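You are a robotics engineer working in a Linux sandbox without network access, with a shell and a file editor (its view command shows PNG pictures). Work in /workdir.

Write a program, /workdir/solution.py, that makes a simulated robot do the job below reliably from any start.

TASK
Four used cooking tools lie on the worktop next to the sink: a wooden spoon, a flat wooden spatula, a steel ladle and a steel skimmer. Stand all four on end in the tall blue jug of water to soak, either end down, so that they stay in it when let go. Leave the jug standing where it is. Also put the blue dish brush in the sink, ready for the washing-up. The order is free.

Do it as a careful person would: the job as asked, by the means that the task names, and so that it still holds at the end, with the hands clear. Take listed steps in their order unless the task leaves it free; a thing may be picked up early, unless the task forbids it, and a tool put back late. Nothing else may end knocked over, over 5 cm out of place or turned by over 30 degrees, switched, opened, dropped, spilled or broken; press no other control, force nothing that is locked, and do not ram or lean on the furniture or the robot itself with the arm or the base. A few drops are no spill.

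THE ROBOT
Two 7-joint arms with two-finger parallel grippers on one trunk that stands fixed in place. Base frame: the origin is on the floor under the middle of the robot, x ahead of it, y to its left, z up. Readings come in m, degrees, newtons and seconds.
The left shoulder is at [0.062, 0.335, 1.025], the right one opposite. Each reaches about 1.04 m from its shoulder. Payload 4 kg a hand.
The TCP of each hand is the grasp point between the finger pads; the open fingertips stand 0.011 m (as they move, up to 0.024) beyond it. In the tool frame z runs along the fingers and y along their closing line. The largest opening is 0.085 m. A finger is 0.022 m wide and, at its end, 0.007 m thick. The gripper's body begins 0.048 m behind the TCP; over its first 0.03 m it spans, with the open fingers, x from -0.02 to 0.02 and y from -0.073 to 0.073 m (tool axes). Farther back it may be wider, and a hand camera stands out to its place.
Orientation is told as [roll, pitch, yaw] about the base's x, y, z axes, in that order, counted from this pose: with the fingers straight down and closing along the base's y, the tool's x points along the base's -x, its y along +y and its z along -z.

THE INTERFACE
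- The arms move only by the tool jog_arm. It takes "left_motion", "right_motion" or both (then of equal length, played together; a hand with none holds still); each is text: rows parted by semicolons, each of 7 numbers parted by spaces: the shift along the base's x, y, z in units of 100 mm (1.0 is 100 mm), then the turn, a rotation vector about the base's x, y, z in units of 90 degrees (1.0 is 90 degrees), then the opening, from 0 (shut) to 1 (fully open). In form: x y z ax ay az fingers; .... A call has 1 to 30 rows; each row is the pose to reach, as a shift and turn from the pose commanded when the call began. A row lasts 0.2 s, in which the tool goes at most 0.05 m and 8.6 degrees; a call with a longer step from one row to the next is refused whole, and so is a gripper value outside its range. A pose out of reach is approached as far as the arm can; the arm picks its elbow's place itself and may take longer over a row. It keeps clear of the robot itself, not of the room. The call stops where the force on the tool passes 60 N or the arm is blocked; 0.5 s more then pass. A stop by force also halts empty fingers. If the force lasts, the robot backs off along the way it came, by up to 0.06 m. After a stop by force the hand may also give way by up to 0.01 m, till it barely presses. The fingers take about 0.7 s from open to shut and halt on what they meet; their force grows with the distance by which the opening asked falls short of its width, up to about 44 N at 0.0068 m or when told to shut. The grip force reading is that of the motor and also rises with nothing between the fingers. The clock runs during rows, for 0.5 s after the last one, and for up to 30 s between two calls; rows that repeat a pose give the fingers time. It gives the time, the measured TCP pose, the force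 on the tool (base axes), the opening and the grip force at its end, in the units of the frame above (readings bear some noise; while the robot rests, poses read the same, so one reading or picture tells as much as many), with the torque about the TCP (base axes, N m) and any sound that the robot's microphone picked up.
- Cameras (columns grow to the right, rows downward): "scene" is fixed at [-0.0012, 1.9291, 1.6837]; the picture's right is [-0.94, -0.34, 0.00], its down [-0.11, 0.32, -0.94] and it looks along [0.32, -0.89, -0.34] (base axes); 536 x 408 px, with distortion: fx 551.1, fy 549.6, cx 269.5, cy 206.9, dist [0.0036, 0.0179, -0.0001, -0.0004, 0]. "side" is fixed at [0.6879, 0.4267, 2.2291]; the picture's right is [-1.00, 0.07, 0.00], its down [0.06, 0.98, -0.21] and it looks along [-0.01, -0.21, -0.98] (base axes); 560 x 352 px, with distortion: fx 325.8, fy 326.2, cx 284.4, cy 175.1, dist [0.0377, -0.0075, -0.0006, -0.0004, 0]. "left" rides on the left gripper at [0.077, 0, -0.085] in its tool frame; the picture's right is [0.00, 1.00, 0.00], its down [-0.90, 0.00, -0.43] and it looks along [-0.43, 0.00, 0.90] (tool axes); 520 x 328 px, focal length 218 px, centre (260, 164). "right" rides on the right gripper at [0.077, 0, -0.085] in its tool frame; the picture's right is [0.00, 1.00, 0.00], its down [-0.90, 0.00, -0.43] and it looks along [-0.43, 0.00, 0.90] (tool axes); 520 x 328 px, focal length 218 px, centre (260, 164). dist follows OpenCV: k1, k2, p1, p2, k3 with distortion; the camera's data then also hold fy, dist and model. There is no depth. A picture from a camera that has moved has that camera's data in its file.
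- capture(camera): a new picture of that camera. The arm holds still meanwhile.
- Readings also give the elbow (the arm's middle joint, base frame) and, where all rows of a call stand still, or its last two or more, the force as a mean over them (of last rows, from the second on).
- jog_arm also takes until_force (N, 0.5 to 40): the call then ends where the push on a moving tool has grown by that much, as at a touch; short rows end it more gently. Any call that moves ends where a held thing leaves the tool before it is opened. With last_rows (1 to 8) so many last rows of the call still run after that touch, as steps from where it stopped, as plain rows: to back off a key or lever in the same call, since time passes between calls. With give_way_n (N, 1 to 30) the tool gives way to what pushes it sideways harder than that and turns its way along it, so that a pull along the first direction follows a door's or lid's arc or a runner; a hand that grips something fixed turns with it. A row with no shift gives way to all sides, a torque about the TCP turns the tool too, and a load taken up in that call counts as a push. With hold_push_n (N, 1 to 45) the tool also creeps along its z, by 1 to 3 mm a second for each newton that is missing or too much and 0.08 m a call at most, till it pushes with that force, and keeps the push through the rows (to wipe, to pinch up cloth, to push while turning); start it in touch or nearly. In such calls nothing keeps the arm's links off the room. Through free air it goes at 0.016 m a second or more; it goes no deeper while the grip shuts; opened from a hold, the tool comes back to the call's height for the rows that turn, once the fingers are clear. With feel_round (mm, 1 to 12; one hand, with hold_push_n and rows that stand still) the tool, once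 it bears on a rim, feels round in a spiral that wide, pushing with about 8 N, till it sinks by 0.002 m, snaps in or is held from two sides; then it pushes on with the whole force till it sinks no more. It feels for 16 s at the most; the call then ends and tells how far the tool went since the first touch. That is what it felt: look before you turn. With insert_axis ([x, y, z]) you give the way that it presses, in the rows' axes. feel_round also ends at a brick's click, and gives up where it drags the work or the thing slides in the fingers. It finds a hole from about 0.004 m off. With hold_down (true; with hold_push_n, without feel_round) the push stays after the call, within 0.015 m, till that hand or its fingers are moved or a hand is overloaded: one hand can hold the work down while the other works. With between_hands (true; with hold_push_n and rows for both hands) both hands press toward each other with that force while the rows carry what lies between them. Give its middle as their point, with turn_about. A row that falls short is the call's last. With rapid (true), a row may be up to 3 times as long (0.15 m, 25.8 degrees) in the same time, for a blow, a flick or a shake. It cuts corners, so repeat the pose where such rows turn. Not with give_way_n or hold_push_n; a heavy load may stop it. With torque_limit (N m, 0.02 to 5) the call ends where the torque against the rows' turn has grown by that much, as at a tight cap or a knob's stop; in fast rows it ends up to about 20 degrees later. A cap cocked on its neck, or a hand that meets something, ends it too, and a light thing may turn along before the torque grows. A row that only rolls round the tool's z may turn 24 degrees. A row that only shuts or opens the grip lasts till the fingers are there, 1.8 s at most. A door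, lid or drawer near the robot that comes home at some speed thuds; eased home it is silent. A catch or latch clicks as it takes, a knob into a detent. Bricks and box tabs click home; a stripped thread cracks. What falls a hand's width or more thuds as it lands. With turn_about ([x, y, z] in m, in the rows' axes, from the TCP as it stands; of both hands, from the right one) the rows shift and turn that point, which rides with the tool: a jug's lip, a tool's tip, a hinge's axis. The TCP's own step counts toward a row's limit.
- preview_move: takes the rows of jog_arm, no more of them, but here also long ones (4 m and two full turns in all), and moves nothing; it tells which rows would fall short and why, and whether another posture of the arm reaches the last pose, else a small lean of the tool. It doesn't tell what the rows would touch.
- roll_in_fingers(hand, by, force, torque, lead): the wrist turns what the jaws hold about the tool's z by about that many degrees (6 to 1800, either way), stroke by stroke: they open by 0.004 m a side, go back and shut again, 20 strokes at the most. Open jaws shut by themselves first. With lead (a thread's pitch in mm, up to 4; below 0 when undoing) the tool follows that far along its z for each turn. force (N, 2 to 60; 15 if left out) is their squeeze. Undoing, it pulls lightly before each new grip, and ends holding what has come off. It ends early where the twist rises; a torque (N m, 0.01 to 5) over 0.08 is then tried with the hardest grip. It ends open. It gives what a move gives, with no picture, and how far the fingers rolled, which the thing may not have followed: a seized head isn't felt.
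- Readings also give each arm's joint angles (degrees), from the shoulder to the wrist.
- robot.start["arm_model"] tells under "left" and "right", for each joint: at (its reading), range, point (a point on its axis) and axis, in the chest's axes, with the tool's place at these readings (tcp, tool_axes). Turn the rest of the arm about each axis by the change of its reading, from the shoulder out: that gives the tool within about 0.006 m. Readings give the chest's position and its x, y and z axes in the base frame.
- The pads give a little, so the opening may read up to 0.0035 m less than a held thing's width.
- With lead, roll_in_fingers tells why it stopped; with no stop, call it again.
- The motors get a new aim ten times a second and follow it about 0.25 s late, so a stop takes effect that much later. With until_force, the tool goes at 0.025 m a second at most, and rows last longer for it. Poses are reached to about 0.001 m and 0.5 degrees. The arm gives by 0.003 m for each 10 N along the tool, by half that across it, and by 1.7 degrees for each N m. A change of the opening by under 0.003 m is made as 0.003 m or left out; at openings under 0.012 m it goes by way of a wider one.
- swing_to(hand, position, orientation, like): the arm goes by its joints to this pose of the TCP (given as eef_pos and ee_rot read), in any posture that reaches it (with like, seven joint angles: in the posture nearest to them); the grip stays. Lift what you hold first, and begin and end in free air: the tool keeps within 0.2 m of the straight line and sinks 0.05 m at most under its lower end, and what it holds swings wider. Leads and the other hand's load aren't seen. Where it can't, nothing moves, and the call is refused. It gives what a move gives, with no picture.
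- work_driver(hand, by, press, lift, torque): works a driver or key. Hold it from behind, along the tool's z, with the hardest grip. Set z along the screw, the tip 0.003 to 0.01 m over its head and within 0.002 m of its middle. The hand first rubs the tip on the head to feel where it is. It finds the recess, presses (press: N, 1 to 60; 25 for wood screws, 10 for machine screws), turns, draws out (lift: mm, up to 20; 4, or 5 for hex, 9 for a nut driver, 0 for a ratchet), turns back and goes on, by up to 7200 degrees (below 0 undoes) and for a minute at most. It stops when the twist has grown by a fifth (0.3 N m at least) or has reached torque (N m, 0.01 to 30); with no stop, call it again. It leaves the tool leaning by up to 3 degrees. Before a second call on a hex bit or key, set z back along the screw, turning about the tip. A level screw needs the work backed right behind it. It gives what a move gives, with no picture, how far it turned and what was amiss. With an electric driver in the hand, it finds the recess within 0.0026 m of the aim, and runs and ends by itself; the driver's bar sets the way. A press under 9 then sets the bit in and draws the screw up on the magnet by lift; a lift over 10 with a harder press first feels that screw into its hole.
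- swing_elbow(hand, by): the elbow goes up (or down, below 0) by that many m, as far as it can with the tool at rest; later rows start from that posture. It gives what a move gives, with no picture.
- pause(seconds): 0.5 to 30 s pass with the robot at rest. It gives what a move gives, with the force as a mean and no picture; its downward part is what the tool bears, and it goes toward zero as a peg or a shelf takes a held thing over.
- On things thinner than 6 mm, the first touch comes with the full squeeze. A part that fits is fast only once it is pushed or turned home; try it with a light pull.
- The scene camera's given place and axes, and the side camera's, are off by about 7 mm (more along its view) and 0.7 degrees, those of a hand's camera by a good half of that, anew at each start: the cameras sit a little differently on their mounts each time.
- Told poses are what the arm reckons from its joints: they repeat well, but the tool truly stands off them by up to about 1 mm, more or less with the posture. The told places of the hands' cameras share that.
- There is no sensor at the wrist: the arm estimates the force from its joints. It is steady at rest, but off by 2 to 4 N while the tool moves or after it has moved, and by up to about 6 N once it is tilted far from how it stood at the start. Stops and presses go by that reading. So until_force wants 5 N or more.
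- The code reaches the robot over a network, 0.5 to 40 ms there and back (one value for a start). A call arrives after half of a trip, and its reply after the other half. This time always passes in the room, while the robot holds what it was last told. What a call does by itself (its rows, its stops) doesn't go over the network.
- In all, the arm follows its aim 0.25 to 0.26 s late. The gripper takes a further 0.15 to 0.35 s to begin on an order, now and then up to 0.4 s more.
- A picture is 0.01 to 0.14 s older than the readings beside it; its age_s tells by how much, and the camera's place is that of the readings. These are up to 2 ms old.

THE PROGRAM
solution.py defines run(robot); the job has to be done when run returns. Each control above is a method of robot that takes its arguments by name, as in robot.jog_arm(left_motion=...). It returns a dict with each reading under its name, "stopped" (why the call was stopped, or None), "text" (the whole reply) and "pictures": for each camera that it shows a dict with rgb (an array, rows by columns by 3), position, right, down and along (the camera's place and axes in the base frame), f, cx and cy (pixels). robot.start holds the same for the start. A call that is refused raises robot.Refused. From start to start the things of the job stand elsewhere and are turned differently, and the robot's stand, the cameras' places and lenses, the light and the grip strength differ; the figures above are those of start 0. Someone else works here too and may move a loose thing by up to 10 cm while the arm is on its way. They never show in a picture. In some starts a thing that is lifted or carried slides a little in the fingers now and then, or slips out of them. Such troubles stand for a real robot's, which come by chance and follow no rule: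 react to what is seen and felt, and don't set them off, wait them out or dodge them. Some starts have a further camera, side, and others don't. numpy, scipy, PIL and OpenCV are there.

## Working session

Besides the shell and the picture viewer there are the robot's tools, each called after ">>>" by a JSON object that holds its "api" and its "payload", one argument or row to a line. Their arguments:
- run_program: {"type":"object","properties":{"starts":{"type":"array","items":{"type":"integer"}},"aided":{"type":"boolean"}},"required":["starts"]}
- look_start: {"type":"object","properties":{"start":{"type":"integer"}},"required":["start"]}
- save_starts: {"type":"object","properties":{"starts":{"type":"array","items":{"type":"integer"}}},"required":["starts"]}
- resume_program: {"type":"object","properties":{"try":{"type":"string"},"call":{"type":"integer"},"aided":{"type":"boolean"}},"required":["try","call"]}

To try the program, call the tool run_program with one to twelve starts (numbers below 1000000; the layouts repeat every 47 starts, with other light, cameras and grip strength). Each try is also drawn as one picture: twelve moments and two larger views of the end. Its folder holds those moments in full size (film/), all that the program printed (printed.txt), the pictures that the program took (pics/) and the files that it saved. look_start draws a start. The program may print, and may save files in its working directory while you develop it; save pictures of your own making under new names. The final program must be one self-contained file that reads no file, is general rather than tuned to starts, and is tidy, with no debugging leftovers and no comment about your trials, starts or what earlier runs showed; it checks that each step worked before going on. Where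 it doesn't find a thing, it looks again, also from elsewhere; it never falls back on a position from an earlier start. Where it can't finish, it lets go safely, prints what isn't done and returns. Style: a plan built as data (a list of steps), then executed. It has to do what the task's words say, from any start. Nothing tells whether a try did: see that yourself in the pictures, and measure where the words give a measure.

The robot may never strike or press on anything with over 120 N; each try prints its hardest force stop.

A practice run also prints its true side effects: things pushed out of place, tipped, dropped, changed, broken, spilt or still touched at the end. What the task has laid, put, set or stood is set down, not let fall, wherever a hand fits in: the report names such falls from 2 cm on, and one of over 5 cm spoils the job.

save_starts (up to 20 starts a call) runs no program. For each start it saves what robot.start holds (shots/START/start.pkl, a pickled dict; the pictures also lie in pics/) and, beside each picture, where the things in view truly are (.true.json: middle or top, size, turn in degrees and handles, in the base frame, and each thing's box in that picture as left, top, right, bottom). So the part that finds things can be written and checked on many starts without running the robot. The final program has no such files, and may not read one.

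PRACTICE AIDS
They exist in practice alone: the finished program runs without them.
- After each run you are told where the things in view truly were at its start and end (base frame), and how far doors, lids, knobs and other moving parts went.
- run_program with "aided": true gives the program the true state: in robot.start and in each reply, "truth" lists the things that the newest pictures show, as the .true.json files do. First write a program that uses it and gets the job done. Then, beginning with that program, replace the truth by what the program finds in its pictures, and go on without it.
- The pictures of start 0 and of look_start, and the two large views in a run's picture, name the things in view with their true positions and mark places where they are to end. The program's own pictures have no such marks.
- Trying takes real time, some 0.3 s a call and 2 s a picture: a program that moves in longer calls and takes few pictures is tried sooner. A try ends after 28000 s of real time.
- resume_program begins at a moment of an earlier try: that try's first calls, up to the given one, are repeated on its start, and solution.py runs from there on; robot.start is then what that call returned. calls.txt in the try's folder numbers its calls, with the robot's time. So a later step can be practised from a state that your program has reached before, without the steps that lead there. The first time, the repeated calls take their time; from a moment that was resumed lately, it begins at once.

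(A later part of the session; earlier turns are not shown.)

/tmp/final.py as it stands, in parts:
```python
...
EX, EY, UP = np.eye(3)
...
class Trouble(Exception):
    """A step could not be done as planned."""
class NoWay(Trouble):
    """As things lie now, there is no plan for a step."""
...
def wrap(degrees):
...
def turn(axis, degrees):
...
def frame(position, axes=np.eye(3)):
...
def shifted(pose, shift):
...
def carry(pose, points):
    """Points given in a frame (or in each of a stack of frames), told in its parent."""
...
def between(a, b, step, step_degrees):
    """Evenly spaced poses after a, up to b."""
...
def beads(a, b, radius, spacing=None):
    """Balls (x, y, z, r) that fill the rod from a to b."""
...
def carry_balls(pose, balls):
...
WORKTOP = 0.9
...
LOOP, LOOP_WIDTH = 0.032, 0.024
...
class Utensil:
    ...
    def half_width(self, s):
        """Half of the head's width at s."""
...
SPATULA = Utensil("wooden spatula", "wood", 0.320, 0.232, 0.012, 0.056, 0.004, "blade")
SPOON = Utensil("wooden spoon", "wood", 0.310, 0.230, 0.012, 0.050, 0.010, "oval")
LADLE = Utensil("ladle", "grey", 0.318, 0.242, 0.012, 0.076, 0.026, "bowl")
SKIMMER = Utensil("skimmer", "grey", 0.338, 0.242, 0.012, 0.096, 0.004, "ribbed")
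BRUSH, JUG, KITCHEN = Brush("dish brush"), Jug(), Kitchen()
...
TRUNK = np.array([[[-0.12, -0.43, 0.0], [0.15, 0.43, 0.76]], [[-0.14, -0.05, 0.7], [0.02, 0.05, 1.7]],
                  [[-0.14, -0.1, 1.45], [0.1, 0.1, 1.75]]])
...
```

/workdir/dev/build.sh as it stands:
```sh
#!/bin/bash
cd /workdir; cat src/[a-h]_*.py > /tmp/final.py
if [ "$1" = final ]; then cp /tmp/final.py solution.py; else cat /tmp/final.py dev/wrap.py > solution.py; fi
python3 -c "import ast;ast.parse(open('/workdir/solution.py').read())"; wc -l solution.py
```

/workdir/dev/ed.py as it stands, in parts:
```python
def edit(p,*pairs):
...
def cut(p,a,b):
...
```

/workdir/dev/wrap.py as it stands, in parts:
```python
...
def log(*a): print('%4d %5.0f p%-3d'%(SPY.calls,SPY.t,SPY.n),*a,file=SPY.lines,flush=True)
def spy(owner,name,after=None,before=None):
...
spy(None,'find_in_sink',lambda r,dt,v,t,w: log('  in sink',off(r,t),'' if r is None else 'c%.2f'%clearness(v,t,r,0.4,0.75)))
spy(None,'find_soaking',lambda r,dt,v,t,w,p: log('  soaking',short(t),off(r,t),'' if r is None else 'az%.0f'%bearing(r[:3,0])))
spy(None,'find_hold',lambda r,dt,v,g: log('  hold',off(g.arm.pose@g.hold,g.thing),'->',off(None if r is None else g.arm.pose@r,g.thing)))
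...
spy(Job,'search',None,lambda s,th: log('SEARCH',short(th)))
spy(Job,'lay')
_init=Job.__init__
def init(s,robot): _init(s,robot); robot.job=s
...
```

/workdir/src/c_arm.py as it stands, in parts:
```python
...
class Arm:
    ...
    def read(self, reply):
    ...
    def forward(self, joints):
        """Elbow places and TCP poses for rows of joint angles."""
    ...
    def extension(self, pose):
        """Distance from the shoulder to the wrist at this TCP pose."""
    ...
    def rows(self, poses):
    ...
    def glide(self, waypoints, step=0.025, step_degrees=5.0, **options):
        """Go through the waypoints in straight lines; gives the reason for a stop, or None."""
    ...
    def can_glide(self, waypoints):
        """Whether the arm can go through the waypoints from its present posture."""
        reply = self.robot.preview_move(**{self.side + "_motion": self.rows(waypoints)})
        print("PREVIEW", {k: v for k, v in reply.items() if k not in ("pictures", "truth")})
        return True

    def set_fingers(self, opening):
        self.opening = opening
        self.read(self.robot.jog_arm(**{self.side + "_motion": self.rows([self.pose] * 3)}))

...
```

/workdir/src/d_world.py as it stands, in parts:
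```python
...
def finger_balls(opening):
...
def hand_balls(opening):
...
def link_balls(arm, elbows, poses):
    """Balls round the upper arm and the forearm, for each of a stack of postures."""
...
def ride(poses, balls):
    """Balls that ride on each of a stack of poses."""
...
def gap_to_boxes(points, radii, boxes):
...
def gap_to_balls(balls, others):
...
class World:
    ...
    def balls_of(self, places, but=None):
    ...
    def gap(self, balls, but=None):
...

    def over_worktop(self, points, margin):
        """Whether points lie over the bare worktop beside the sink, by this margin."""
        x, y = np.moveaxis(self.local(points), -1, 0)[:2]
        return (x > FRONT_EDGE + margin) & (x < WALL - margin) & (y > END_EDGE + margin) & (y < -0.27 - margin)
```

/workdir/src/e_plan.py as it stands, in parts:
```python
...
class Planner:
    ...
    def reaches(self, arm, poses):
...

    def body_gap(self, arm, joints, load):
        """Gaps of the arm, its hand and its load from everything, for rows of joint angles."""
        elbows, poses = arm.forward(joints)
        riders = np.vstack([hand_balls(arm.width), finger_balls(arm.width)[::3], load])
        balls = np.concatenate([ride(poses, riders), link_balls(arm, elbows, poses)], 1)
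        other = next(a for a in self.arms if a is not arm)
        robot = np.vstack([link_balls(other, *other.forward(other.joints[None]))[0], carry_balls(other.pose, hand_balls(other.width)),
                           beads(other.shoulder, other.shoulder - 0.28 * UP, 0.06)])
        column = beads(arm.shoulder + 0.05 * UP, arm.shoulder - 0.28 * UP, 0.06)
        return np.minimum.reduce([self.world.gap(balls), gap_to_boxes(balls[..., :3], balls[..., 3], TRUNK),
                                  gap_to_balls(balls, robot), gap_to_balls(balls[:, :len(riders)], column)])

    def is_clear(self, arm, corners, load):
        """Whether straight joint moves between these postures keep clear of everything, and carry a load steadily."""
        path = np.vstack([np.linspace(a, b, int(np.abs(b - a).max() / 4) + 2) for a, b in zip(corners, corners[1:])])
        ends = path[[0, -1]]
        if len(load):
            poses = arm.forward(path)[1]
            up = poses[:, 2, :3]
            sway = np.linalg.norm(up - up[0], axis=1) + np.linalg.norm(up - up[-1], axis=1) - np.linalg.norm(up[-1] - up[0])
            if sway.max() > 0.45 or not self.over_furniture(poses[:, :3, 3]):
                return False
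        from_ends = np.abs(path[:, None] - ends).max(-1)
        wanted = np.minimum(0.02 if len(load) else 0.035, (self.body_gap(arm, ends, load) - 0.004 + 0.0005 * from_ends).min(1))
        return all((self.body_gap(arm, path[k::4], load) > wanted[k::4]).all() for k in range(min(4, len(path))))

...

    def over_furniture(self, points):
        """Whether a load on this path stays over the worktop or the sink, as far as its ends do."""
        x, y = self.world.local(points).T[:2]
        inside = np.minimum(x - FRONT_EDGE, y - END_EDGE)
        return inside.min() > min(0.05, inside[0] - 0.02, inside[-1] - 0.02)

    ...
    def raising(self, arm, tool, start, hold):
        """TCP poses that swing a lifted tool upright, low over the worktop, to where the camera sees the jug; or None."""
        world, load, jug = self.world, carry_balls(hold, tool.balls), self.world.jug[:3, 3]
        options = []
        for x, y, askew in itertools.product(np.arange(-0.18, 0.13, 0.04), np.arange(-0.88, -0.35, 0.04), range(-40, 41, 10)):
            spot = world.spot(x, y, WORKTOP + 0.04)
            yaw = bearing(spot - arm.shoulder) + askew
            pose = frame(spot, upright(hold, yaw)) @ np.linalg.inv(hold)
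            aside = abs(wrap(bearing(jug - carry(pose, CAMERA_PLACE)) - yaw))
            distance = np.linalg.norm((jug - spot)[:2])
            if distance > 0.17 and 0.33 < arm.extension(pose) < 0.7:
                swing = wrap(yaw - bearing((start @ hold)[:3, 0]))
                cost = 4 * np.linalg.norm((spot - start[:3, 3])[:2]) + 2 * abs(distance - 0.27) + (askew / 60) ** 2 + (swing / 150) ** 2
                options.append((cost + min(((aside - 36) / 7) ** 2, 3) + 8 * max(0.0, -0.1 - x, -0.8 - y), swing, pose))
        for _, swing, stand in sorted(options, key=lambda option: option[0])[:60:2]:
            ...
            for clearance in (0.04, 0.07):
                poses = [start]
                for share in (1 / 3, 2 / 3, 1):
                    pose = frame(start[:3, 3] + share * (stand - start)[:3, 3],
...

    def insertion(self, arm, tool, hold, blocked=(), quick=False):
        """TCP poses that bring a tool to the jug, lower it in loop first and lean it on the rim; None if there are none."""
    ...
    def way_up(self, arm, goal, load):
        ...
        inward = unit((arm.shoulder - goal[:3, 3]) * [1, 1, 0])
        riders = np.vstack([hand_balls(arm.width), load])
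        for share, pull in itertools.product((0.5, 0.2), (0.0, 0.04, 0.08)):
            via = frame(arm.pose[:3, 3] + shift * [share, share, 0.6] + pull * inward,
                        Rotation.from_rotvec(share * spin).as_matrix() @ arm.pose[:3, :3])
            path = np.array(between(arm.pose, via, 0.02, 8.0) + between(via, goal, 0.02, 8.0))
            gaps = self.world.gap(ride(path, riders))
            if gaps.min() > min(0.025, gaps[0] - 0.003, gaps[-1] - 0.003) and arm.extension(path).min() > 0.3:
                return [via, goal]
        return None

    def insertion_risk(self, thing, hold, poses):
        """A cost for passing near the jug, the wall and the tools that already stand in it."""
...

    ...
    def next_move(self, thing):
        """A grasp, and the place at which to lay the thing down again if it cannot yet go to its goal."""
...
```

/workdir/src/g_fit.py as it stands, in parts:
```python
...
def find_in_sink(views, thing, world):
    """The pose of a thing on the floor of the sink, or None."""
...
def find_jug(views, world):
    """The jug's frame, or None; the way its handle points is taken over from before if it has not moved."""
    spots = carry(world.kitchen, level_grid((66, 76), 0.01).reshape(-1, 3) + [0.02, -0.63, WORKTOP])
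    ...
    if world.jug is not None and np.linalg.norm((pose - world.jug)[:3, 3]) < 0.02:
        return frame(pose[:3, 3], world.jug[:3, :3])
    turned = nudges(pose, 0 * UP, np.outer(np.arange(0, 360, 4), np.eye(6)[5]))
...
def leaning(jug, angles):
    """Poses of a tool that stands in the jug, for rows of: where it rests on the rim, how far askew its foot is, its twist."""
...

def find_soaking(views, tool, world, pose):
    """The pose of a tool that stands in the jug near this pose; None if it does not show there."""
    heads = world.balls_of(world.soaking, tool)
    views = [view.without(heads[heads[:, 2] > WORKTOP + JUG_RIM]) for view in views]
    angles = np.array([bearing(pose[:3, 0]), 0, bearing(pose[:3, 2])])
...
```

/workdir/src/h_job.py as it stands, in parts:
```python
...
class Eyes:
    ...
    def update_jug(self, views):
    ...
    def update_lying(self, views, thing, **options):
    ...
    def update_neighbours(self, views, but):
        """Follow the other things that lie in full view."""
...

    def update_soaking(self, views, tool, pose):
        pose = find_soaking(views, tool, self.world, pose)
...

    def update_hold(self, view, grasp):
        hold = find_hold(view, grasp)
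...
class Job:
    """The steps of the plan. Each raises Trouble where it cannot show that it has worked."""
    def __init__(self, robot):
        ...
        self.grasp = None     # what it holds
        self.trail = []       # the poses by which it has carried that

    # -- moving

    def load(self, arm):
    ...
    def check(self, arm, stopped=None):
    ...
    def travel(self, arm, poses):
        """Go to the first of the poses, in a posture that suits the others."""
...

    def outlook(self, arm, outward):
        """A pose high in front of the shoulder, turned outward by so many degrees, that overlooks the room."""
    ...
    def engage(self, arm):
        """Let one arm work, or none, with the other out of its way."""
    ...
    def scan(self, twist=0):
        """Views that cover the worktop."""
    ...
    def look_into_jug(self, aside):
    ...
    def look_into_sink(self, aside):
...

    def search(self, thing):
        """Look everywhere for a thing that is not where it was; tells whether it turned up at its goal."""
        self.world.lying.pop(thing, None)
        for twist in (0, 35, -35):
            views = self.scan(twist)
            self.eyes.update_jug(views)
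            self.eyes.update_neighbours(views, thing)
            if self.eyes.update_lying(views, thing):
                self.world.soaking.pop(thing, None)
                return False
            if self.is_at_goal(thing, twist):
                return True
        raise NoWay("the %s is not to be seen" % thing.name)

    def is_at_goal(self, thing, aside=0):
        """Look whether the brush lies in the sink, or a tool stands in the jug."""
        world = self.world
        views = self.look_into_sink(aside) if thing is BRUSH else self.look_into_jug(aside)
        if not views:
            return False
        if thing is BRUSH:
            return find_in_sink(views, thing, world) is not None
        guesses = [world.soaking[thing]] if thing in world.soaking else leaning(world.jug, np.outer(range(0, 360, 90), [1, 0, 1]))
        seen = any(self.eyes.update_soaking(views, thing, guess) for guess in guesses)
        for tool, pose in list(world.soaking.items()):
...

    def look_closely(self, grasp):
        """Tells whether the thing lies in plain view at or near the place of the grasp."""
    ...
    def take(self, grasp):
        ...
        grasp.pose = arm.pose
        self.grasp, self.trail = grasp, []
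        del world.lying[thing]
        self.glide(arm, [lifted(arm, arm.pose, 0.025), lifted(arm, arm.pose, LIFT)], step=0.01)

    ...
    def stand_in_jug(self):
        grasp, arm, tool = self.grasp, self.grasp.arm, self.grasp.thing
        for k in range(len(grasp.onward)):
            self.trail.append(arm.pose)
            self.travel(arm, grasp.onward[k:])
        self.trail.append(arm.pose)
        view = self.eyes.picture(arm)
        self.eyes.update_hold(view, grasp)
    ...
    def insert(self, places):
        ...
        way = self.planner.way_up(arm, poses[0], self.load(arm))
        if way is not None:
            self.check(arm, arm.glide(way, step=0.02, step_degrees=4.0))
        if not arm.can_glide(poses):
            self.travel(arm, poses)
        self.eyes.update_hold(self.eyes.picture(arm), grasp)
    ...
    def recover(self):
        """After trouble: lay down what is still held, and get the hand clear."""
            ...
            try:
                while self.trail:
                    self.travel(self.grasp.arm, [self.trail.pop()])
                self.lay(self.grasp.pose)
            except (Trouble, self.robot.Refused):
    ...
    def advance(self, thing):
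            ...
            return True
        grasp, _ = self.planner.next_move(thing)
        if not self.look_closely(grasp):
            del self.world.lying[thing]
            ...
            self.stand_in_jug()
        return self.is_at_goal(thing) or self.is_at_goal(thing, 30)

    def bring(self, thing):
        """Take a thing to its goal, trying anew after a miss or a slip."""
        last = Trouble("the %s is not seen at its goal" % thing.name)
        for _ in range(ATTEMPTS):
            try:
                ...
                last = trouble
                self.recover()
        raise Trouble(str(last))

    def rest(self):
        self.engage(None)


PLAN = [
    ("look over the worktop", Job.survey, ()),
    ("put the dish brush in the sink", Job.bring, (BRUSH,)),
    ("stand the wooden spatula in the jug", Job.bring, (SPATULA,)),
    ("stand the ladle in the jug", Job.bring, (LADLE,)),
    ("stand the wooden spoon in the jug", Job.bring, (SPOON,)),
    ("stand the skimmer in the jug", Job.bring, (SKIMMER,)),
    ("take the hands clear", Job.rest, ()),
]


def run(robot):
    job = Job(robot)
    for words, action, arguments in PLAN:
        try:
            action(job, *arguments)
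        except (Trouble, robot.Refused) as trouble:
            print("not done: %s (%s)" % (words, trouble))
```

>>> {"api": "run_program", "payload": {
  "starts": [2],
  "aided": true
}}

```text
start 2: the program ran to its end; ended at 385 s after 162 calls; force stops 0; side effects: none; picture: runs/011_start2/film.png
truly, at the start (base frame, m): wooden spoon middle [0.667, 0.028, 0.904], turned 0.0 degrees; enamel jug middle [0.945, -0.245, 0.995], turned 153.0 degrees; wooden spatula middle [0.557, -0.027, 0.904], turned 0.0 degrees; ladle middle [0.675, -0.349, 0.913], turned 158.0 degrees; skimmer middle [0.577, -0.308, 0.902], turned 0.0 degrees; dish brush middle [0.877, 0.075, 0.921], turned -80.0 degrees; sink bowl inside top [0.767, 0.44, 0.73], turned -90.0 degrees
truly, at the end (base frame, m): wooden spoon middle [0.96, -0.275, 1.049], turned -160.0 degrees; enamel jug middle [0.945, -0.245, 0.995], turned 153.0 degrees; wooden spatula middle [0.992, -0.251, 1.053], turned -73.0 degrees; ladle middle [0.984, -0.274, 1.051], turned -122.0 degrees; skimmer middle [0.971, -0.258, 1.07], turned -123.0 degrees; dish brush middle [0.697, 0.442, 0.75], turned 70.0 degrees; sink bowl inside top [0.767, 0.44, 0.73], turned -90.0 degrees
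truly, parts that move: tap lever turns from 0 (shut) to 40 (open) degrees: -0 at the start, -0 to -0 on the way, -0 at the end; tap spout turns from 0 (shut) to 60 (open) degrees: 0 at the start, 0 to 0 on the way, 0 at the end; sink unit cupboard door turns from 0 (shut) to 94 (open) degrees: 0 at the start, 0 to 0 on the way, 0 at the end
PREVIEW {'stopped': None, 'text': 'every row is in reach', 'every row is in reach': ''}
PREVIEW {'stopped': None, 'text': 'every row is in reach', 'every row is in reach': ''}
PREVIEW {'stopped': None, 'text': 'every row is in reach', 'every row is in reach': ''}
PREVIEW {'stopped': None, 'text': 'every row is in reach', 'every row is in reach': ''}
calls 162 pics 32 t 385.2 troubles: []
```

```bash
cd /workdir; cat runs/011_start2/log.txt | cut -c1-170
```

```text
  10    20 p4     kitchen [-7.8  4.1 -0.7] 2.1s
  10    20 p4     jug [-9.  -8.1  3. ] c0.76
  18    36 p8     jug [-1.3 -0.5 -1. ] c0.75
  18    36 p8     lying brush search [-0.  1.  1.] yaw-1 tilt1 c0.67 1.5s
  18    36 p8     lying spatula search [ 2. -1.  2.] yaw0 tilt89 c0.60 1.8s
  18    36 p8     lying spoon search [ 2. -1. -1.] yaw-0 tilt91 c0.55 1.7s
  18    36 p8     lying ladle search [-1. -1.  0.] yaw1 tilt90 c0.50 2.2s
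  18    36 p8     lying skimmer search [2. 1. 0.] yaw-0 tilt90 c0.31 2.4s
  18    36 p8     move brush left [ 0.14  1.   40.    8.   15.  ]  0.5s
  21    56 p9     lying brush search [-1. -0.  1.] yaw-1 tilt1 c0.58 0.7s
  21    56 p9     move brush left [ 0.14  1.   40.    8.   15.  ]  0.4s
  24    61 p10    lying brush  [ 0. -0.  1.] yaw-1 tilt1 c0.50 0.0s
  28    68 p10    taken w 0.0187 49.0
  28    68 p10    route 2 [  6.  64. -11.  25. -21.  63.  64.] [ 12.  50.  13.  55.  32.  77. -84.] True 0.1s
  33    90 p10    felt [-0. -0. 19.] [2.2, -1.8, 1.1]
  39   104 p11    in sink [-0. -1.  0.] yaw0 tilt0 c0.66
  39   104 p11  advance brush True
  39   104 p11    move spatula right [0.22 1.   0.   0.   0.  ]  0.3s
  42   111 p12    lying spatula search [ 2. -1.  2.] yaw-0 tilt89 c0.64 0.9s
  42   111 p12    move spatula right [0.22 1.   0.   0.   0.  ]  0.3s
  45   116 p13    lying spatula  [ 4. -1.  2.] yaw-0 tilt89 c0.52 0.1s
  47   121 p13    felt [ 0. -1.  6.] [-0.3, 0.4, -1.4]
  49   125 p13    taken w 0.0119 48.8
  49   125 p13    route 3 [ 30.  46. -14.  53.  10.  82.  49.] [ -8.  34. -49.  74.  10.  57.  32.] True 0.0s
  53   132 p13    route 3 [-33.  28. -64. 100.   8.  10.  20.] [  1.  25. -23. 122.  -4. -56.  12.] True 0.0s
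  57   138 p14    hold [2. 1. 1.] yaw10 tilt179 -> [5. 1. 1.] yaw10 tilt179
  57   138 p14    jug [-1.8  0.9 -1. ] c0.67
  57   138 p14    insertion az25 lean17 risk0.0 0.2s
  60   142 p15    hold [5. 0. 2.] yaw10 tilt179 -> [4. 0. 2.] yaw10 tilt179
  67   166 p15    inserted True [  8.  35.   2.  82. -16. -11.  21.]
  70   170 p16    soaking spatula [1. 1. 2.] yaw-1 tilt156 az23
  70   170 p16  advance spatula True
  70   170 p16    move ladle right [0.22 1.   0.   0.   0.  ]  0.2s
  73   178 p17    lying ladle search [ 0. -1.  0.] yaw0 tilt90 c0.42 1.1s
  73   178 p17    move ladle right [0.22 1.   0.   0.   0.  ]  0.2s
  76   183 p18    lying ladle  [-0. -0.  0.] yaw0 tilt90 c0.39 0.1s
  80   190 p18    taken w 0.0119 49.3
  84   198 p19    hold [ 0. -0. -0.] yaw-50 tilt180 -> [ 0. -0. -0.] yaw-50 tilt180
  84   198 p19    jug [-0.8  0.7 -1. ] c0.66
  84   198 p19    insertion az-35 lean17 risk0.4 0.2s
  87   202 p20    hold [0. 0. 0.] yaw-72 tilt180 -> [0. 0. 0.] yaw-72 tilt180
  91   219 p20    felt [-1. -0.  8.] [1.0, -0.1, 0.9]
  94   226 p20    inserted True [  14.   36.    3.   77.  106.   20. -122.]
  98   234 p21    soaking ladle [0. 0. 4.] yaw20 tilt158 az-28
  98   234 p21    soaking spatula [2. 0. 1.] yaw-10 tilt157 az30
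  98   234 p21  advance ladle True
  98   234 p21    move spoon right [ 0.21  1.   10.   -4.    0.  ]  0.2s
 101   243 p22    lying spoon search [ 2. -1. -1.] yaw-0 tilt91 c0.51 0.8s
 101   243 p22    move spoon right [ 0.21  1.   10.   -4.    0.  ]  0.2s
 104   248 p23    lying spoon  [ 2. -1. -1.] yaw-0 tilt91 c0.59 0.1s
 106   253 p23    felt [0. 0. 6.] [-0.4, 1.2, -0.2]
 108   256 p23    taken w 0.0119 48.3
 110   263 p23    route 3 [ -9.  29. -42. 101. -13. -14.  34.] [ 20.  38. -16. 111. -25. -76.  22.] True 0.0s
 113   265 p23     REFUSED swing_to it found no way there; nothing moved [ 20.  38. -16. 111. -25. -76.  22.] [ -0.7  25.9 -34.1 108.2 -13.9 -33.2  27.5]
 115   268 p24    hold [ 2.  0. -2.] yaw-7 tilt179 -> [ 1.  0. -2.] yaw-7 tilt179
 115   268 p24    jug [ 1.5  1.2 -1. ] c0.55
 115   268 p24    insertion az-75 lean12 risk0.7 1.0s
 118   273 p25    hold [ 0. -0. -1.] yaw-41 tilt179 -> [ 0. -0. -1.] yaw-41 tilt179
 122   290 p25    felt [-1.  0.  8.] [0.4, 1.0, 0.0]
 125   296 p25    inserted True [ 18.  55. -20.  70. -59. -74.  48.]
 128   301 p26    soaking spoon [-1. -8.  3.] yaw41 tilt157 az-100
 128   301 p26    soaking spatula [2. 1. 2.] yaw-16 tilt157 az30
 128   301 p26    soaking ladle [ 1. -3.  1.] yaw-5 tilt157 az-29
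 128   301 p26  advance spoon True
 128   301 p26    move skimmer right [0.22 1.   0.   0.   0.  ]  0.3s
 131   309 p27    lying skimmer search [ 3. -1.  0.] yaw0 tilt90 c0.42 1.1s
 131   309 p27    move skimmer right [0.22 1.   0.   0.   0.  ]  0.2s
 134   314 p28    lying skimmer  [ 3. -1.  0.] yaw0 tilt90 c0.39 0.1s
 136   318 p28    felt [ 0. -0.  6.] [-1.1, 1.8, 0.4]
 138   322 p28    taken w 0.0119 48.8
 140   328 p28    route 3 [ 13.  14.  29. 102. -76.  58. 102.] [  5.  18.  -0. 128.  25. -59. -13.] True 0.0s
 143   333 p28     REFUSED swing_to it found no way there; nothing moved [  5.  18.  -0. 128.  25. -59. -13.] [ 11.9   3.6  22.9 110.2 -36.2  11.7  53.9]
 145   337 p29    hold [ 2. -0. -0.] yaw-10 tilt180 -> [ 0. -0. -0.] yaw-10 tilt180
 145   337 p29    jug [-8.5 -1.2 -1. ] c0.59
 145   337 p29    insertion az-56 lean12 risk0.6 1.5s
 148   342 p30    hold [ 2.  0. -0.] yaw-79 tilt180 -> [ 0.  0. -0.] yaw-79 tilt180
 155   366 p30    inserted True [ 21.  45.  -6.  68. -81. -52.  63.]
 158   372 p31    soaking skimmer None 
 158   372 p31    soaking spatula [2. 3. 4.] yaw-15 tilt157 az32
 158   372 p31    soaking ladle None 
 158   372 p31    soaking spoon [ 4. -5.  6.] yaw31 tilt158 az-101
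 160   378 p32    soaking skimmer [-6. 13. 42.] yaw53 tilt167 az-86
 160   378 p32    soaking spatula [  2. -12.  -7.] yaw-18 tilt157 az35
 160   378 p32    soaking ladle None 
 160   378 p32    soaking spoon [ 6. -3.  6.] yaw50 tilt158 az-120
 160   378 p32  advance skimmer True
 162   385 p32  END cpu 32s
```

View /workdir/runs/011_start2/film.png

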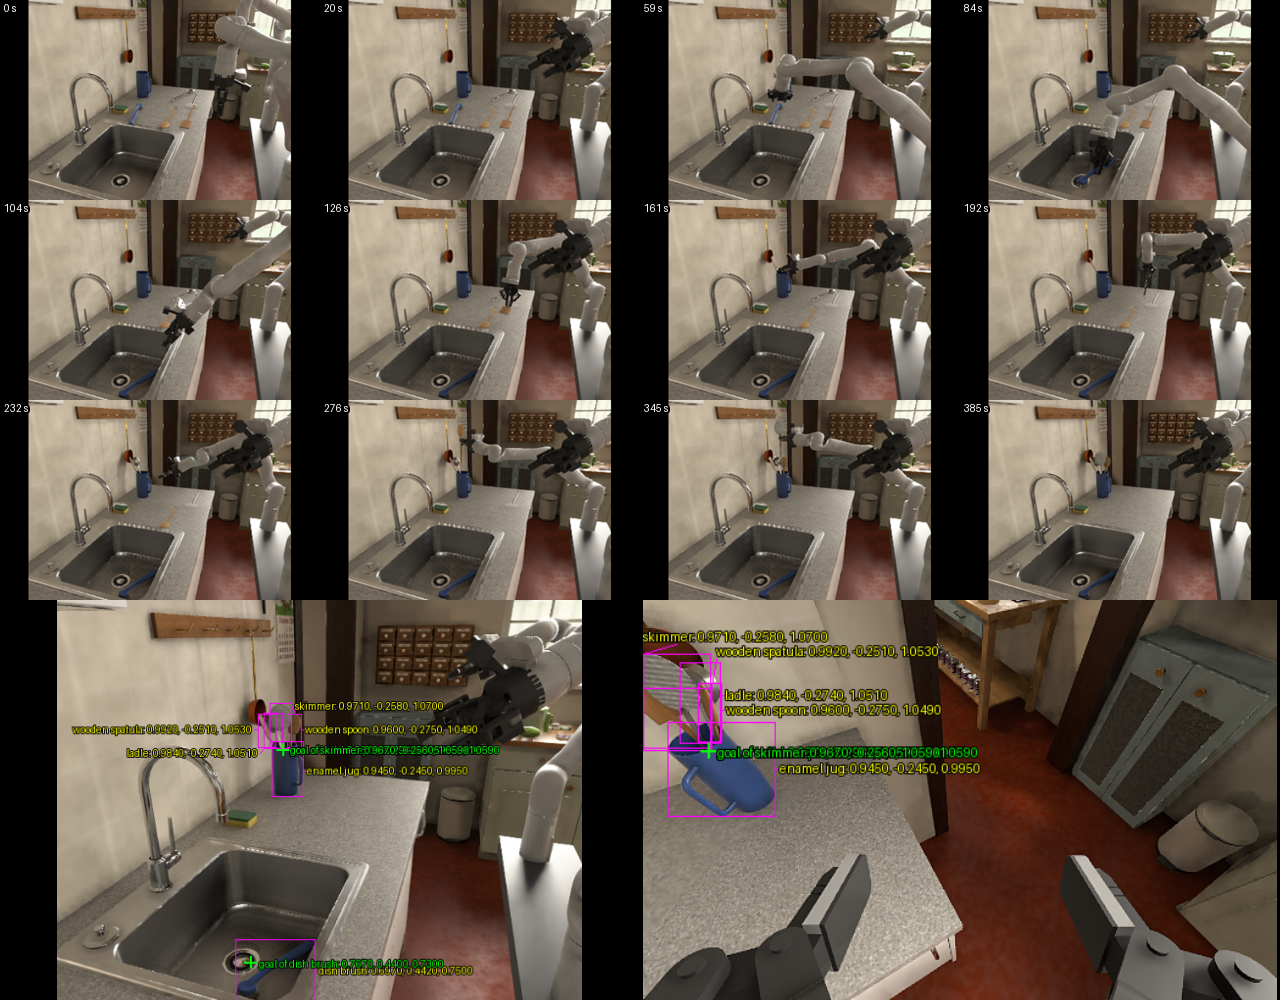

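```bash
cd /workdir; python3 - <<'E'
exec(open('dev/ed.py').read())
P='src/e_plan.py'
edit(P,
(cut(P,"                for share in (1 / 3, 2 / 3, 1):","    def insertion(self"),'''                for share in np.linspace(0, 1, 7)[1:]:
                    pose = frame(start[:3, 3] + share * (stand - start)[:3, 3],
                                 turn(UP, share * swing) @ Rotation.from_rotvec(share * tilting).as_matrix() @ start[:3, :3])
                    poses.append(shifted(pose, (WORKTOP + clearance - carry(pose, load[:, :3])[:, 2].min()) * UP))
                if self.is_roomy(arm, poses, load) and self.reaches(arm, poses[::2]):
                    return poses[1:]
        return None

'''),
(cut(P,"        riders = np.vstack([hand_balls(arm.width), load])\n        for share, pull","    def insertion_risk"),'''        for share, pull in itertools.product((0.5, 0.2), (0.0, 0.04, 0.08)):
            via = frame(arm.pose[:3, 3] + shift * [share, share, 0.6] + pull * inward,
                        Rotation.from_rotvec(share * spin).as_matrix() @ arm.pose[:3, :3])
            if self.is_roomy(arm, [arm.pose, via, goal], load):
                return [via, goal]
        return None

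'''),
("    def over_furniture(self",'''    def is_roomy(self, arm, poses, load):
        """Whether straight moves through these TCP poses keep the shut hand and its load clear of everything."""
        path = np.array([poses[0]] + [p for a, b in zip(poses, poses[1:]) for p in between(a, b, 0.02, 6.0)])
        balls = ride(path, np.vstack([hand_balls(0.012), load]))
        gaps = np.minimum(self.world.gap(balls), self.robot_gap(arm, balls))
        return gaps.min() > min(0.02, gaps[0] - 0.003) and arm.extension(path).min() > 0.3

    def over_furniture(self'''),
(cut(P,"    def body_gap(self","    def is_clear"),'''    def robot_gap(self, arm, balls):
        """Gaps from the trunk and from the other arm."""
        other = next(a for a in self.arms if a is not arm)
        limbs = np.vstack([link_balls(other, *other.forward(other.joints[None]))[0], carry_balls(other.pose, hand_balls(other.width)),
                           beads(other.shoulder, other.shoulder - 0.28 * UP, 0.06)])
        return np.minimum(gap_to_boxes(balls[..., :3], balls[..., 3], TRUNK), gap_to_balls(balls, limbs))

    def body_gap(self, arm, joints, load):
        """Gaps of the arm, its hand and its load from everything, for rows of joint angles."""
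        elbows, poses = arm.forward(joints)
        riders = ride(poses, np.vstack([hand_balls(arm.width), finger_balls(arm.width)[::3], load]))
        balls = np.concatenate([riders, link_balls(arm, elbows, poses)], 1)
        column = beads(arm.shoulder + 0.05 * UP, arm.shoulder - 0.28 * UP, 0.06)
        return np.minimum.reduce([self.world.gap(balls), self.robot_gap(arm, balls), gap_to_balls(riders, column)])

'''))
# the other arm is parked before a move is carried out, so plans ignore it
edit(P,("        gaps = np.minimum(self.world.gap(balls), self.robot_gap(arm, balls))\n","        gaps = self.world.gap(balls)\n"))
edit('src/c_arm.py',(cut('src/c_arm.py',"        reply = self.robot.preview_move","    def set_fingers"),'''        return "every row is in reach" in self.robot.preview_move(**{self.side + "_motion": self.rows(waypoints)})["text"]

'''))
edit('src/d_world.py',("    def over_worktop(self",'''    def is_pinned(self, tool):
        """Whether the loop of another tool lies on this one's head."""
        loops = [carry(np.linalg.inv(self.lying[tool]) @ pose, LOOP / 2 * EX) for other, pose in self.lying.items() if other not in (tool, BRUSH)]
        return tool is not BRUSH and any(abs(y) < tool.half_width(s) for s, y, _ in loops)

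    def over_worktop(self'''))
G='src/g_fit.py'
edit(G,("        return frame(pose[:3, 3], world.jug[:3, :3])","        return shifted(world.jug, 0.3 * (pose - world.jug)[:3, 3])"),
('"""The jug\'s frame, or None; the way its handle points is taken over from before if it has not moved."""','"""The jug\'s frame, or None. If it has hardly moved, the views only refine what is known."""'),
("def find_soaking(views, tool, world, pose):","def find_soaking(views, tool, world, pose, hiding):"),
("    heads = world.balls_of(world.soaking, tool)\n","    heads = world.balls_of({other: world.soaking[other] for other in hiding}, tool)\n"),
("near this pose; None if it does not show there.","near this pose, leaving out what the hiding tools cover; or None."))
H='src/h_job.py'
edit(H,
(cut(H,"    def update_soaking(self","    def update_hold"),'''    def update_soaking(self, views, tool):
        """Tells whether this tool shows in the jug, and follows the others there."""
        world = self.world
        alike = [other for other in world.soaking if other.material == tool.material]
        guesses = [world.soaking[tool]] if tool in world.soaking else leaning(world.jug, np.outer(range(0, 360, 90), [1, 0, 1]))
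        poses = [pose for guess in guesses if (pose := find_soaking(views, tool, world, guess, alike)) is not None]
        if poses:
            world.soaking[tool] = poses[0]
        for other, guess in world.soaking.items():
            pose = None if other is tool else find_soaking(views, other, world, guess, world.soaking)
            world.soaking[other] = guess if pose is None else pose
        return bool(poses)

'''),
("        self.trail = []       # the poses by which it has carried that\n","        self.trail = []       # the poses by which it has carried that\n        self.handled = set()\n"),
("        self.grasp, self.trail = grasp, []\n","        self.grasp, self.trail = grasp, []\n        self.handled.add(thing)\n"),
("    def outlook(self",'''    def convey(self, arm, poses):
        """Carry through the poses in one gentle move, or else by swings from one to the next."""
        if arm.can_glide(poses):
            self.check(arm, arm.glide(poses, step=0.02, step_degrees=5.0))
        else:
            for k in range(len(poses) - 1):
                self.travel(arm, poses[k:])
        if np.linalg.norm((arm.pose - poses[-1])[:3]) > 0.05:
            self.travel(arm, poses[-1:])

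    def outlook(self'''),
(cut(H,"    def search(self","    def look_closely"),'''    def search(self, thing):
        """Look everywhere for a thing that is not where it was expected; tells whether it is at its goal."""
        world = self.world
        world.lying.pop(thing, None)
        for twist in (0, 35, -35):
            views = self.scan(twist)
            self.eyes.update_jug(views)
            self.eyes.update_neighbours(views, thing)
            if self.eyes.update_lying(views, thing):
                world.soaking.pop(thing, None)
                return False
            if thing in world.soaking or self.shows_at_goal(thing, twist):
                return True
        raise NoWay("the %s is not to be seen" % thing.name)

    def shows_at_goal(self, thing, aside):
        """Look whether the brush lies in the sink, or a tool stands in the jug."""
        if thing is BRUSH:
            views = self.look_into_sink(aside)
            return bool(views) and find_in_sink(views, thing, self.world) is not None
        views = self.look_into_jug(aside)
        return bool(views) and self.eyes.update_soaking(views, thing)

'''),
('''        for k in range(len(grasp.onward)):
            self.trail.append(arm.pose)
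            self.travel(arm, grasp.onward[k:])
        self.trail.append(arm.pose)
''','''        self.trail = [arm.pose, *grasp.onward]
        self.convey(arm, grasp.onward)
'''),
('''        if way is not None:
            self.check(arm, arm.glide(way, step=0.02, step_degrees=4.0))
        if not arm.can_glide(poses):
''','''        if way is not None:
            self.convey(arm, way)
        if way is None or not arm.can_glide(poses):
'''),
('''                while self.trail:
                    self.travel(self.grasp.arm, [self.trail.pop()])
''','''                if self.trail and self.grasp.arm.pose[2, 0] > 0.5:
                    self.travel(self.grasp.arm, self.trail[::-1])
                    self.convey(self.grasp.arm, self.trail[-2::-1])
'''),
("        grasp, _ = self.planner.next_move(thing)\n","        if thing not in self.handled and self.world.is_pinned(thing):\n            raise NoWay(\"another tool lies on the %s\" % thing.name)\n        grasp, _ = self.planner.next_move(thing)\n"),
("        return self.is_at_goal(thing) or self.is_at_goal(thing, 30)","        return any(self.shows_at_goal(thing, aside) for aside in (0, 30, -30))"),
("        self.engage(None)\n","        self.recover()\n        self.engage(None)\n"),
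(cut(H,"PLAN = [",None),'''PLAN = [
    ("look over the worktop", Job.survey, ()),
    ("put the dish brush in the sink", Job.bring, (BRUSH,)),
    ("stand the wooden spatula in the jug", Job.bring, (SPATULA,)),
    ("stand the ladle in the jug", Job.bring, (LADLE,)),
    ("stand the skimmer in the jug", Job.bring, (SKIMMER,)),
    ("stand the wooden spoon in the jug", Job.bring, (SPOON,)),
    ("take the hands clear", Job.rest, ()),
]


def run(robot):
    """Work through the plan. A step for which there is no way yet waits until a later one has made room."""
    job, waiting, undone = Job(robot), list(PLAN), {}
    while PLAN[-1] in waiting:
        for step in waiting:
            words, action, arguments = step
            try:
                action(job, *arguments)
                undone.pop(words, None)
            except (Trouble, robot.Refused) as trouble:
                undone[words] = trouble
                if isinstance(trouble, NoWay):
                    continue
            waiting.remove(step)
            break
    for words, trouble in undone.items():
        print("Not done: %s (%s)." % (words, trouble))
'''),
('''        last = Trouble("the %s is not seen at its goal" % thing.name)
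''','''        if self.world.jug is None:
            raise Trouble("the worktop has not been made out")
        last = Trouble("the %s is not seen at its goal" % thing.name)
'''))
edit('dev/wrap.py',("lambda r,dt,v,t,w,p: log('  soaking'","lambda r,dt,v,t,w,p,h: log('  soaking'"),
("spy(Job,'lay')","spy(Job,'lay')\nspy(Arm,'can_glide',lambda r,dt,s,p: r or log('  cannot glide',SPY.last['text'][:200],s.joints.round()))"))
E
dev/build.sh;  OMP_NUM_THREADS=1 python3 dev/plantest.py 9 11 | cut -c1-400
```

```text
1766 solution.py
9 r=0.73 4s brush: r(0.14 1 p0 r0 s0) | spatula: r(0.22 1 p0 r0 s0) st[-0.04 -0.44  1.15] a-33 rt1 dq63 [a-20 l17 r0.0] | ladle: r(0.22 1 p0 r0 s0) st[-0.03 -0.75  1.16] a37 rt2 dq111 [a60 l17 r0.4] | skimmer: r(0.22 1 p0 r0 s0) st[-0.   -0.65  1.16] a-35 rt3 dq120 [a-60 l17 r1.4] | spoon: r(0.21 1 p0 r0 s0) st[-0.12 -0.36  1.15] a-35 rt1 dq50 [a20 l12 r1.4]
11 r=0.77 8s brush: r(0.14 1 p0 r0 s0) | spatula: r(0.22 1 p0 r0 s0) st[ 0.04 -0.44  1.15] a-36 rt1 dq73 [a20 l17 r0.2] | ladle: r(0.22 1 p0 r0 s0) st[ 0.05 -0.71  1.16] a37 rt1 dq41 [a60 l17 r1.6] | skimmer: r(0.22 1 p0 r0 s0) st[-0.03 -0.66  1.16] a-35 rtNone dq149 [a-40 l7 r0.3] | spoon: r(0.21 1 p0 r0 s0) st[-0.08 -0.4   1.15] a-33 rtNone dq125 [a100 l17 r2.4]
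```

>>> {"api": "run_program", "payload": {
  "starts": [0,1,4,5,9,17],
  "aided": true
}}

```text
start 0: the program ran to its end; ended at 697 s after 324 calls; force stops 0; side effects: none; picture: runs/012_start0/film.png
truly, at the start (base frame, m): wooden spoon middle [0.667, 0.228, 0.904], turned 0.0 degrees; enamel jug middle [1.03, -0.081, 0.995], turned 43.0 degrees; wooden spatula middle [0.557, 0.173, 0.904], turned 0.0 degrees; ladle middle [0.675, -0.149, 0.913], turned 158.0 degrees; skimmer middle [0.577, -0.108, 0.902], turned 0.0 degrees; dish brush middle [0.838, 0.209, 0.92], turned -104.0 degrees; sink bowl inside top [0.767, 0.64, 0.73], turned -90.0 degrees
truly, at the end (base frame, m): wooden spoon middle [0.582, 0.018, 0.904], turned 0.0 degrees; enamel jug middle [1.03, -0.081, 0.995], turned 43.0 degrees; wooden spatula middle [0.668, -0.175, 0.902], turned -20.0 degrees; ladle middle [1.031, -0.08, 1.051], turned -32.0 degrees; skimmer middle [1.022, -0.122, 1.062], turned -108.0 degrees; dish brush middle [0.73, 0.602, 0.75], turned -61.0 degrees; sink bowl inside top [0.767, 0.64, 0.73], turned -90.0 degrees
truly, parts that move: tap spout turns from 0 (shut) to 60 (open) degrees: 0 at the start, 0 to 0 on the way, 0 at the end; tap lever turns from 0 (shut) to 40 (open) degrees: -0 at the start, -0 to -0 on the way, -0 at the end; right sink unit sink cupboard door turns from 0 (shut) to 94 (open) degrees: 0 at the start, 0 to 0 on the way, 0 at the end; sink unit cupboard door turns from 0 (shut) to 94 (open) degrees: 0 at the start, 0 to 0 on the way, 0 at the end
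Not done: stand the wooden spatula in the jug (the wooden spatula is not seen at its goal).
Not done: stand the wooden spoon in the jug (the wooden spoon has been moved).
calls 324 pics 106 t 696.6 troubles: ['advance the dish brush has been moved', 'advance the dish brush has been moved', 'advance there is no way to take the wooden spatula', 'lay the wooden spoon slipped out of the fingers', 'advance the wooden spoon slipped out of the fingers', 'advance the wooden spoon has been moved', 'advance the wooden spoon has been moved', 'advance the wooden spoon has been moved', 'advance the wooden spoon has been moved', 'advance the wooden spoon has been moved', 'advance the wooden spoon has been moved', 'advance the wooden spoon has been moved', 'advance the wooden spoon has been moved', 'advance the wooden spoon has been moved', 'advance the wooden spoon has been moved', 'advance the wooden spoon has been moved']

start 1: the program ran to its end; ended at 375 s after 162 calls; force stops 0; side effects: none; picture: runs/012_start1/film.png
truly, at the start (base frame, m): wooden spoon middle [0.667, 0.028, 0.904], turned 0.0 degrees; enamel jug middle [0.981, -0.296, 0.995], turned 57.0 degrees; wooden spatula middle [0.557, -0.027, 0.904], turned 0.0 degrees; ladle middle [0.675, -0.349, 0.913], turned 158.0 degrees; skimmer middle [0.577, -0.308, 0.902], turned 0.0 degrees; dish brush middle [0.882, -0.035, 0.92], turned -176.0 degrees; sink bowl inside top [0.767, 0.44, 0.73], turned -90.0 degrees
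truly, at the end (base frame, m): wooden spoon middle [0.979, -0.321, 1.052], turned -65.0 degrees; enamel jug middle [0.981, -0.296, 0.995], turned 57.0 degrees; wooden spatula middle [0.994, -0.318, 1.054], turned -107.0 degrees; ladle middle [0.986, -0.298, 1.055], turned -79.0 degrees; skimmer middle [0.971, -0.291, 1.062], turned -49.0 degrees; dish brush middle [0.769, 0.445, 0.75], turned -121.0 degrees; sink bowl inside top [0.767, 0.44, 0.73], turned -90.0 degrees
truly, parts that move: tap lever turns from 0 (shut) to 40 (open) degrees: -0 at the start, -0 to -0 on the way, -0 at the end; tap spout turns from 0 (shut) to 60 (open) degrees: 0 at the start, 0 to 0 on the way, 0 at the end; sink unit cupboard door turns from 0 (shut) to 94 (open) degrees: 0 at the start, 0 to 0 on the way, 0 at the end
calls 162 pics 35 t 375.3 troubles: ['advance the dish brush has been moved']

start 4: the program ran to its end; ended at 423 s after 179 calls; force stops 0; side effects: none; picture: runs/012_start4/film.png
truly, at the start (base frame, m): wooden spoon middle [0.717, 0.028, 0.904], turned 0.0 degrees; enamel jug middle [0.988, -0.096, 0.995], turned -76.0 degrees; wooden spatula middle [0.607, -0.027, 0.904], turned 0.0 degrees; ladle middle [0.725, -0.349, 0.913], turned 158.0 degrees; skimmer middle [0.627, -0.308, 0.902], turned 0.0 degrees; dish brush middle [0.861, 0.038, 0.92], turned 87.0 degrees; sink bowl inside top [0.817, 0.44, 0.73], turned -90.0 degrees
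truly, at the end (base frame, m): wooden spoon middle [0.981, -0.06, 1.052], turned -37.0 degrees; enamel jug middle [0.987, -0.096, 0.995], turned -77.0 degrees; wooden spatula middle [1.009, -0.064, 1.055], turned -80.0 degrees; ladle middle [0.986, -0.047, 1.052], turned -37.0 degrees; skimmer middle [0.989, -0.054, 1.065], turned -29.0 degrees; dish brush middle [0.774, 0.444, 0.75], turned -133.0 degrees; sink bowl inside top [0.817, 0.44, 0.73], turned -90.0 degrees
truly, parts that move: tap lever turns from 0 (shut) to 40 (open) degrees: -0 at the start, -0 to -0 on the way, -0 at the end; tap spout turns from 0 (shut) to 60 (open) degrees: 0 at the start, 0 to 0 on the way, 0 at the end
calls 179 pics 37 t 422.6 troubles: ['advance the wooden spoon has been moved', 'advance the wooden spoon has been moved']

start 5: the program ran to its end; ended at 465 s after 196 calls; force stops 0; side effects: none; picture: runs/012_start5/film.png
truly, at the start (base frame, m): wooden spoon middle [0.452, 0.491, 0.904], turned 45.0 degrees; enamel jug middle [0.798, 0.659, 0.995], turned 132.0 degrees; wooden spatula middle [0.413, 0.375, 0.904], turned 45.0 degrees; ladle middle [0.724, 0.231, 0.913], turned -157.0 degrees; skimmer middle [0.626, 0.19, 0.902], turned 45.0 degrees; dish brush middle [0.532, 0.581, 0.92], turned -38.0 degrees; sink bowl inside top [0.231, 0.853, 0.73], turned -45.0 degrees
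truly, at the end (base frame, m): wooden spoon middle [0.452, 0.491, 0.904], turned 45.0 degrees; enamel jug middle [0.798, 0.659, 0.995], turned 132.0 degrees; wooden spatula middle [0.413, 0.375, 0.904], turned 45.0 degrees; ladle middle [0.724, 0.231, 0.913], turned -157.0 degrees; skimmer middle [0.626, 0.19, 0.902], turned 45.0 degrees; dish brush middle [0.532, 0.581, 0.92], turned -38.0 degrees; sink bowl inside top [0.231, 0.853, 0.73], turned -45.0 degrees
truly, parts that move: tap spout turns from 0 (shut) to 60 (open) degrees: 0 at the start, 0 to 0 on the way, 0 at the end; tap lever turns from 0 (shut) to 40 (open) degrees: -0 at the start, -0 to -0 on the way, -0 at the end
Not done: put the dish brush in the sink (the dish brush is not to be seen).
Not done: stand the wooden spatula in the jug (the wooden spatula is not to be seen).
Not done: stand the ladle in the jug (the ladle is not to be seen).
Not done: stand the skimmer in the jug (the skimmer is not to be seen).
Not done: stand the wooden spoon in the jug (the wooden spoon is not to be seen).
calls 196 pics 87 t 465.2 troubles: ['advance the dish brush is not to be seen', 'advance the wooden spatula is not to be seen', 'advance the ladle is not to be seen', 'advance the skimmer is not to be seen', 'advance the wooden spoon is not to be seen']

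start 9: the program ran to its end; ended at 457 s after 222 calls; force stops 0; side effects: none; picture: runs/012_start9/film.png
truly, at the start (base frame, m): wooden spoon middle [0.527, -0.488, 0.904], turned -45.0 degrees; enamel jug middle [0.515, -0.882, 0.995], turned 79.0 degrees; wooden spatula middle [0.41, -0.449, 0.904], turned -45.0 degrees; ladle middle [0.266, -0.759, 0.913], turned 113.0 degrees; skimmer middle [0.225, -0.661, 0.902], turned -45.0 degrees; dish brush middle [0.636, -0.617, 0.92], turned -122.0 degrees; sink bowl inside top [0.889, -0.267, 0.73], turned -135.0 degrees
truly, at the end (base frame, m): wooden spoon middle [0.527, -0.488, 0.904], turned -45.0 degrees; enamel jug middle [0.515, -0.882, 0.995], turned 79.0 degrees; wooden spatula middle [0.509, -0.931, 1.053], turned -177.0 degrees; ladle middle [0.493, -0.921, 1.052], turned 171.0 degrees; skimmer middle [0.479, -0.897, 1.065], turned -103.0 degrees; dish brush middle [0.802, -0.363, 0.75], turned 120.0 degrees; sink bowl inside top [0.889, -0.267, 0.73], turned -135.0 degrees
truly, parts that move: tap lever turns from 0 (shut) to 40 (open) degrees: -0 at the start, -0 to -0 on the way, -0 at the end; tap spout turns from 0 (shut) to 60 (open) degrees: 0 at the start, 0 to 0 on the way, 0 at the end; right sink unit sink cupboard door turns from 0 (shut) to 94 (open) degrees: 0 at the start, 0 to 0 on the way, 0 at the end; sink unit cupboard door turns from 0 (shut) to 94 (open) degrees: 0 at the start, 0 to 0 on the way, 0 at the end
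Not done: stand the wooden spoon in the jug (the wooden spoon has been moved).
calls 222 pics 58 t 456.5 troubles: ['advance the skimmer slipped out of the fingers', 'advance the wooden spoon has been moved', 'advance the wooden spoon has been moved', 'advance the wooden spoon has been moved', 'advance the wooden spoon has been moved', 'advance the wooden spoon has been moved', 'advance the wooden spoon has been moved', 'advance the wooden spoon has been moved', 'advance the wooden spoon has been moved', 'advance the wooden spoon has been moved', 'advance the wooden spoon has been moved', 'advance the wooden spoon has been moved', 'advance the wooden spoon has been moved']

start 17: the program ran to its end; ended at 420 s after 178 calls; force stops 0; side effects: none; picture: runs/012_start17/film.png
truly, at the start (base frame, m): wooden spoon middle [0.667, -0.022, 0.904], turned 0.0 degrees; enamel jug middle [0.918, -0.128, 0.995], turned -10.0 degrees; wooden spatula middle [0.557, -0.077, 0.904], turned 0.0 degrees; ladle middle [0.675, -0.399, 0.913], turned 158.0 degrees; skimmer middle [0.577, -0.358, 0.902], turned 0.0 degrees; dish brush middle [0.951, 0.081, 0.92], turned 176.0 degrees; sink bowl inside top [0.767, 0.39, 0.73], turned -90.0 degrees
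truly, at the end (base frame, m): wooden spoon middle [0.909, -0.141, 1.049], turned -74.0 degrees; enamel jug middle [0.918, -0.128, 0.995], turned -10.0 degrees; wooden spatula middle [0.919, -0.118, 1.054], turned -71.0 degrees; ladle middle [0.907, -0.104, 1.052], turned -50.0 degrees; skimmer middle [0.917, -0.131, 1.066], turned -60.0 degrees; dish brush middle [0.77, 0.394, 0.75], turned -120.0 degrees; sink bowl inside top [0.767, 0.39, 0.73], turned -90.0 degrees
truly, parts that move: tap lever turns from 0 (shut) to 40 (open) degrees: -0 at the start, -0 to -0 on the way, -0 at the end; tap spout turns from 0 (shut) to 60 (open) degrees: 0 at the start, 0 to 0 on the way, 0 at the end; sink unit cupboard door turns from 0 (shut) to 94 (open) degrees: 0 at the start, 0 to 0 on the way, 0 at the end
calls 178 pics 37 t 420.5 troubles: ['advance the dish brush slipped out of the fingers']
```

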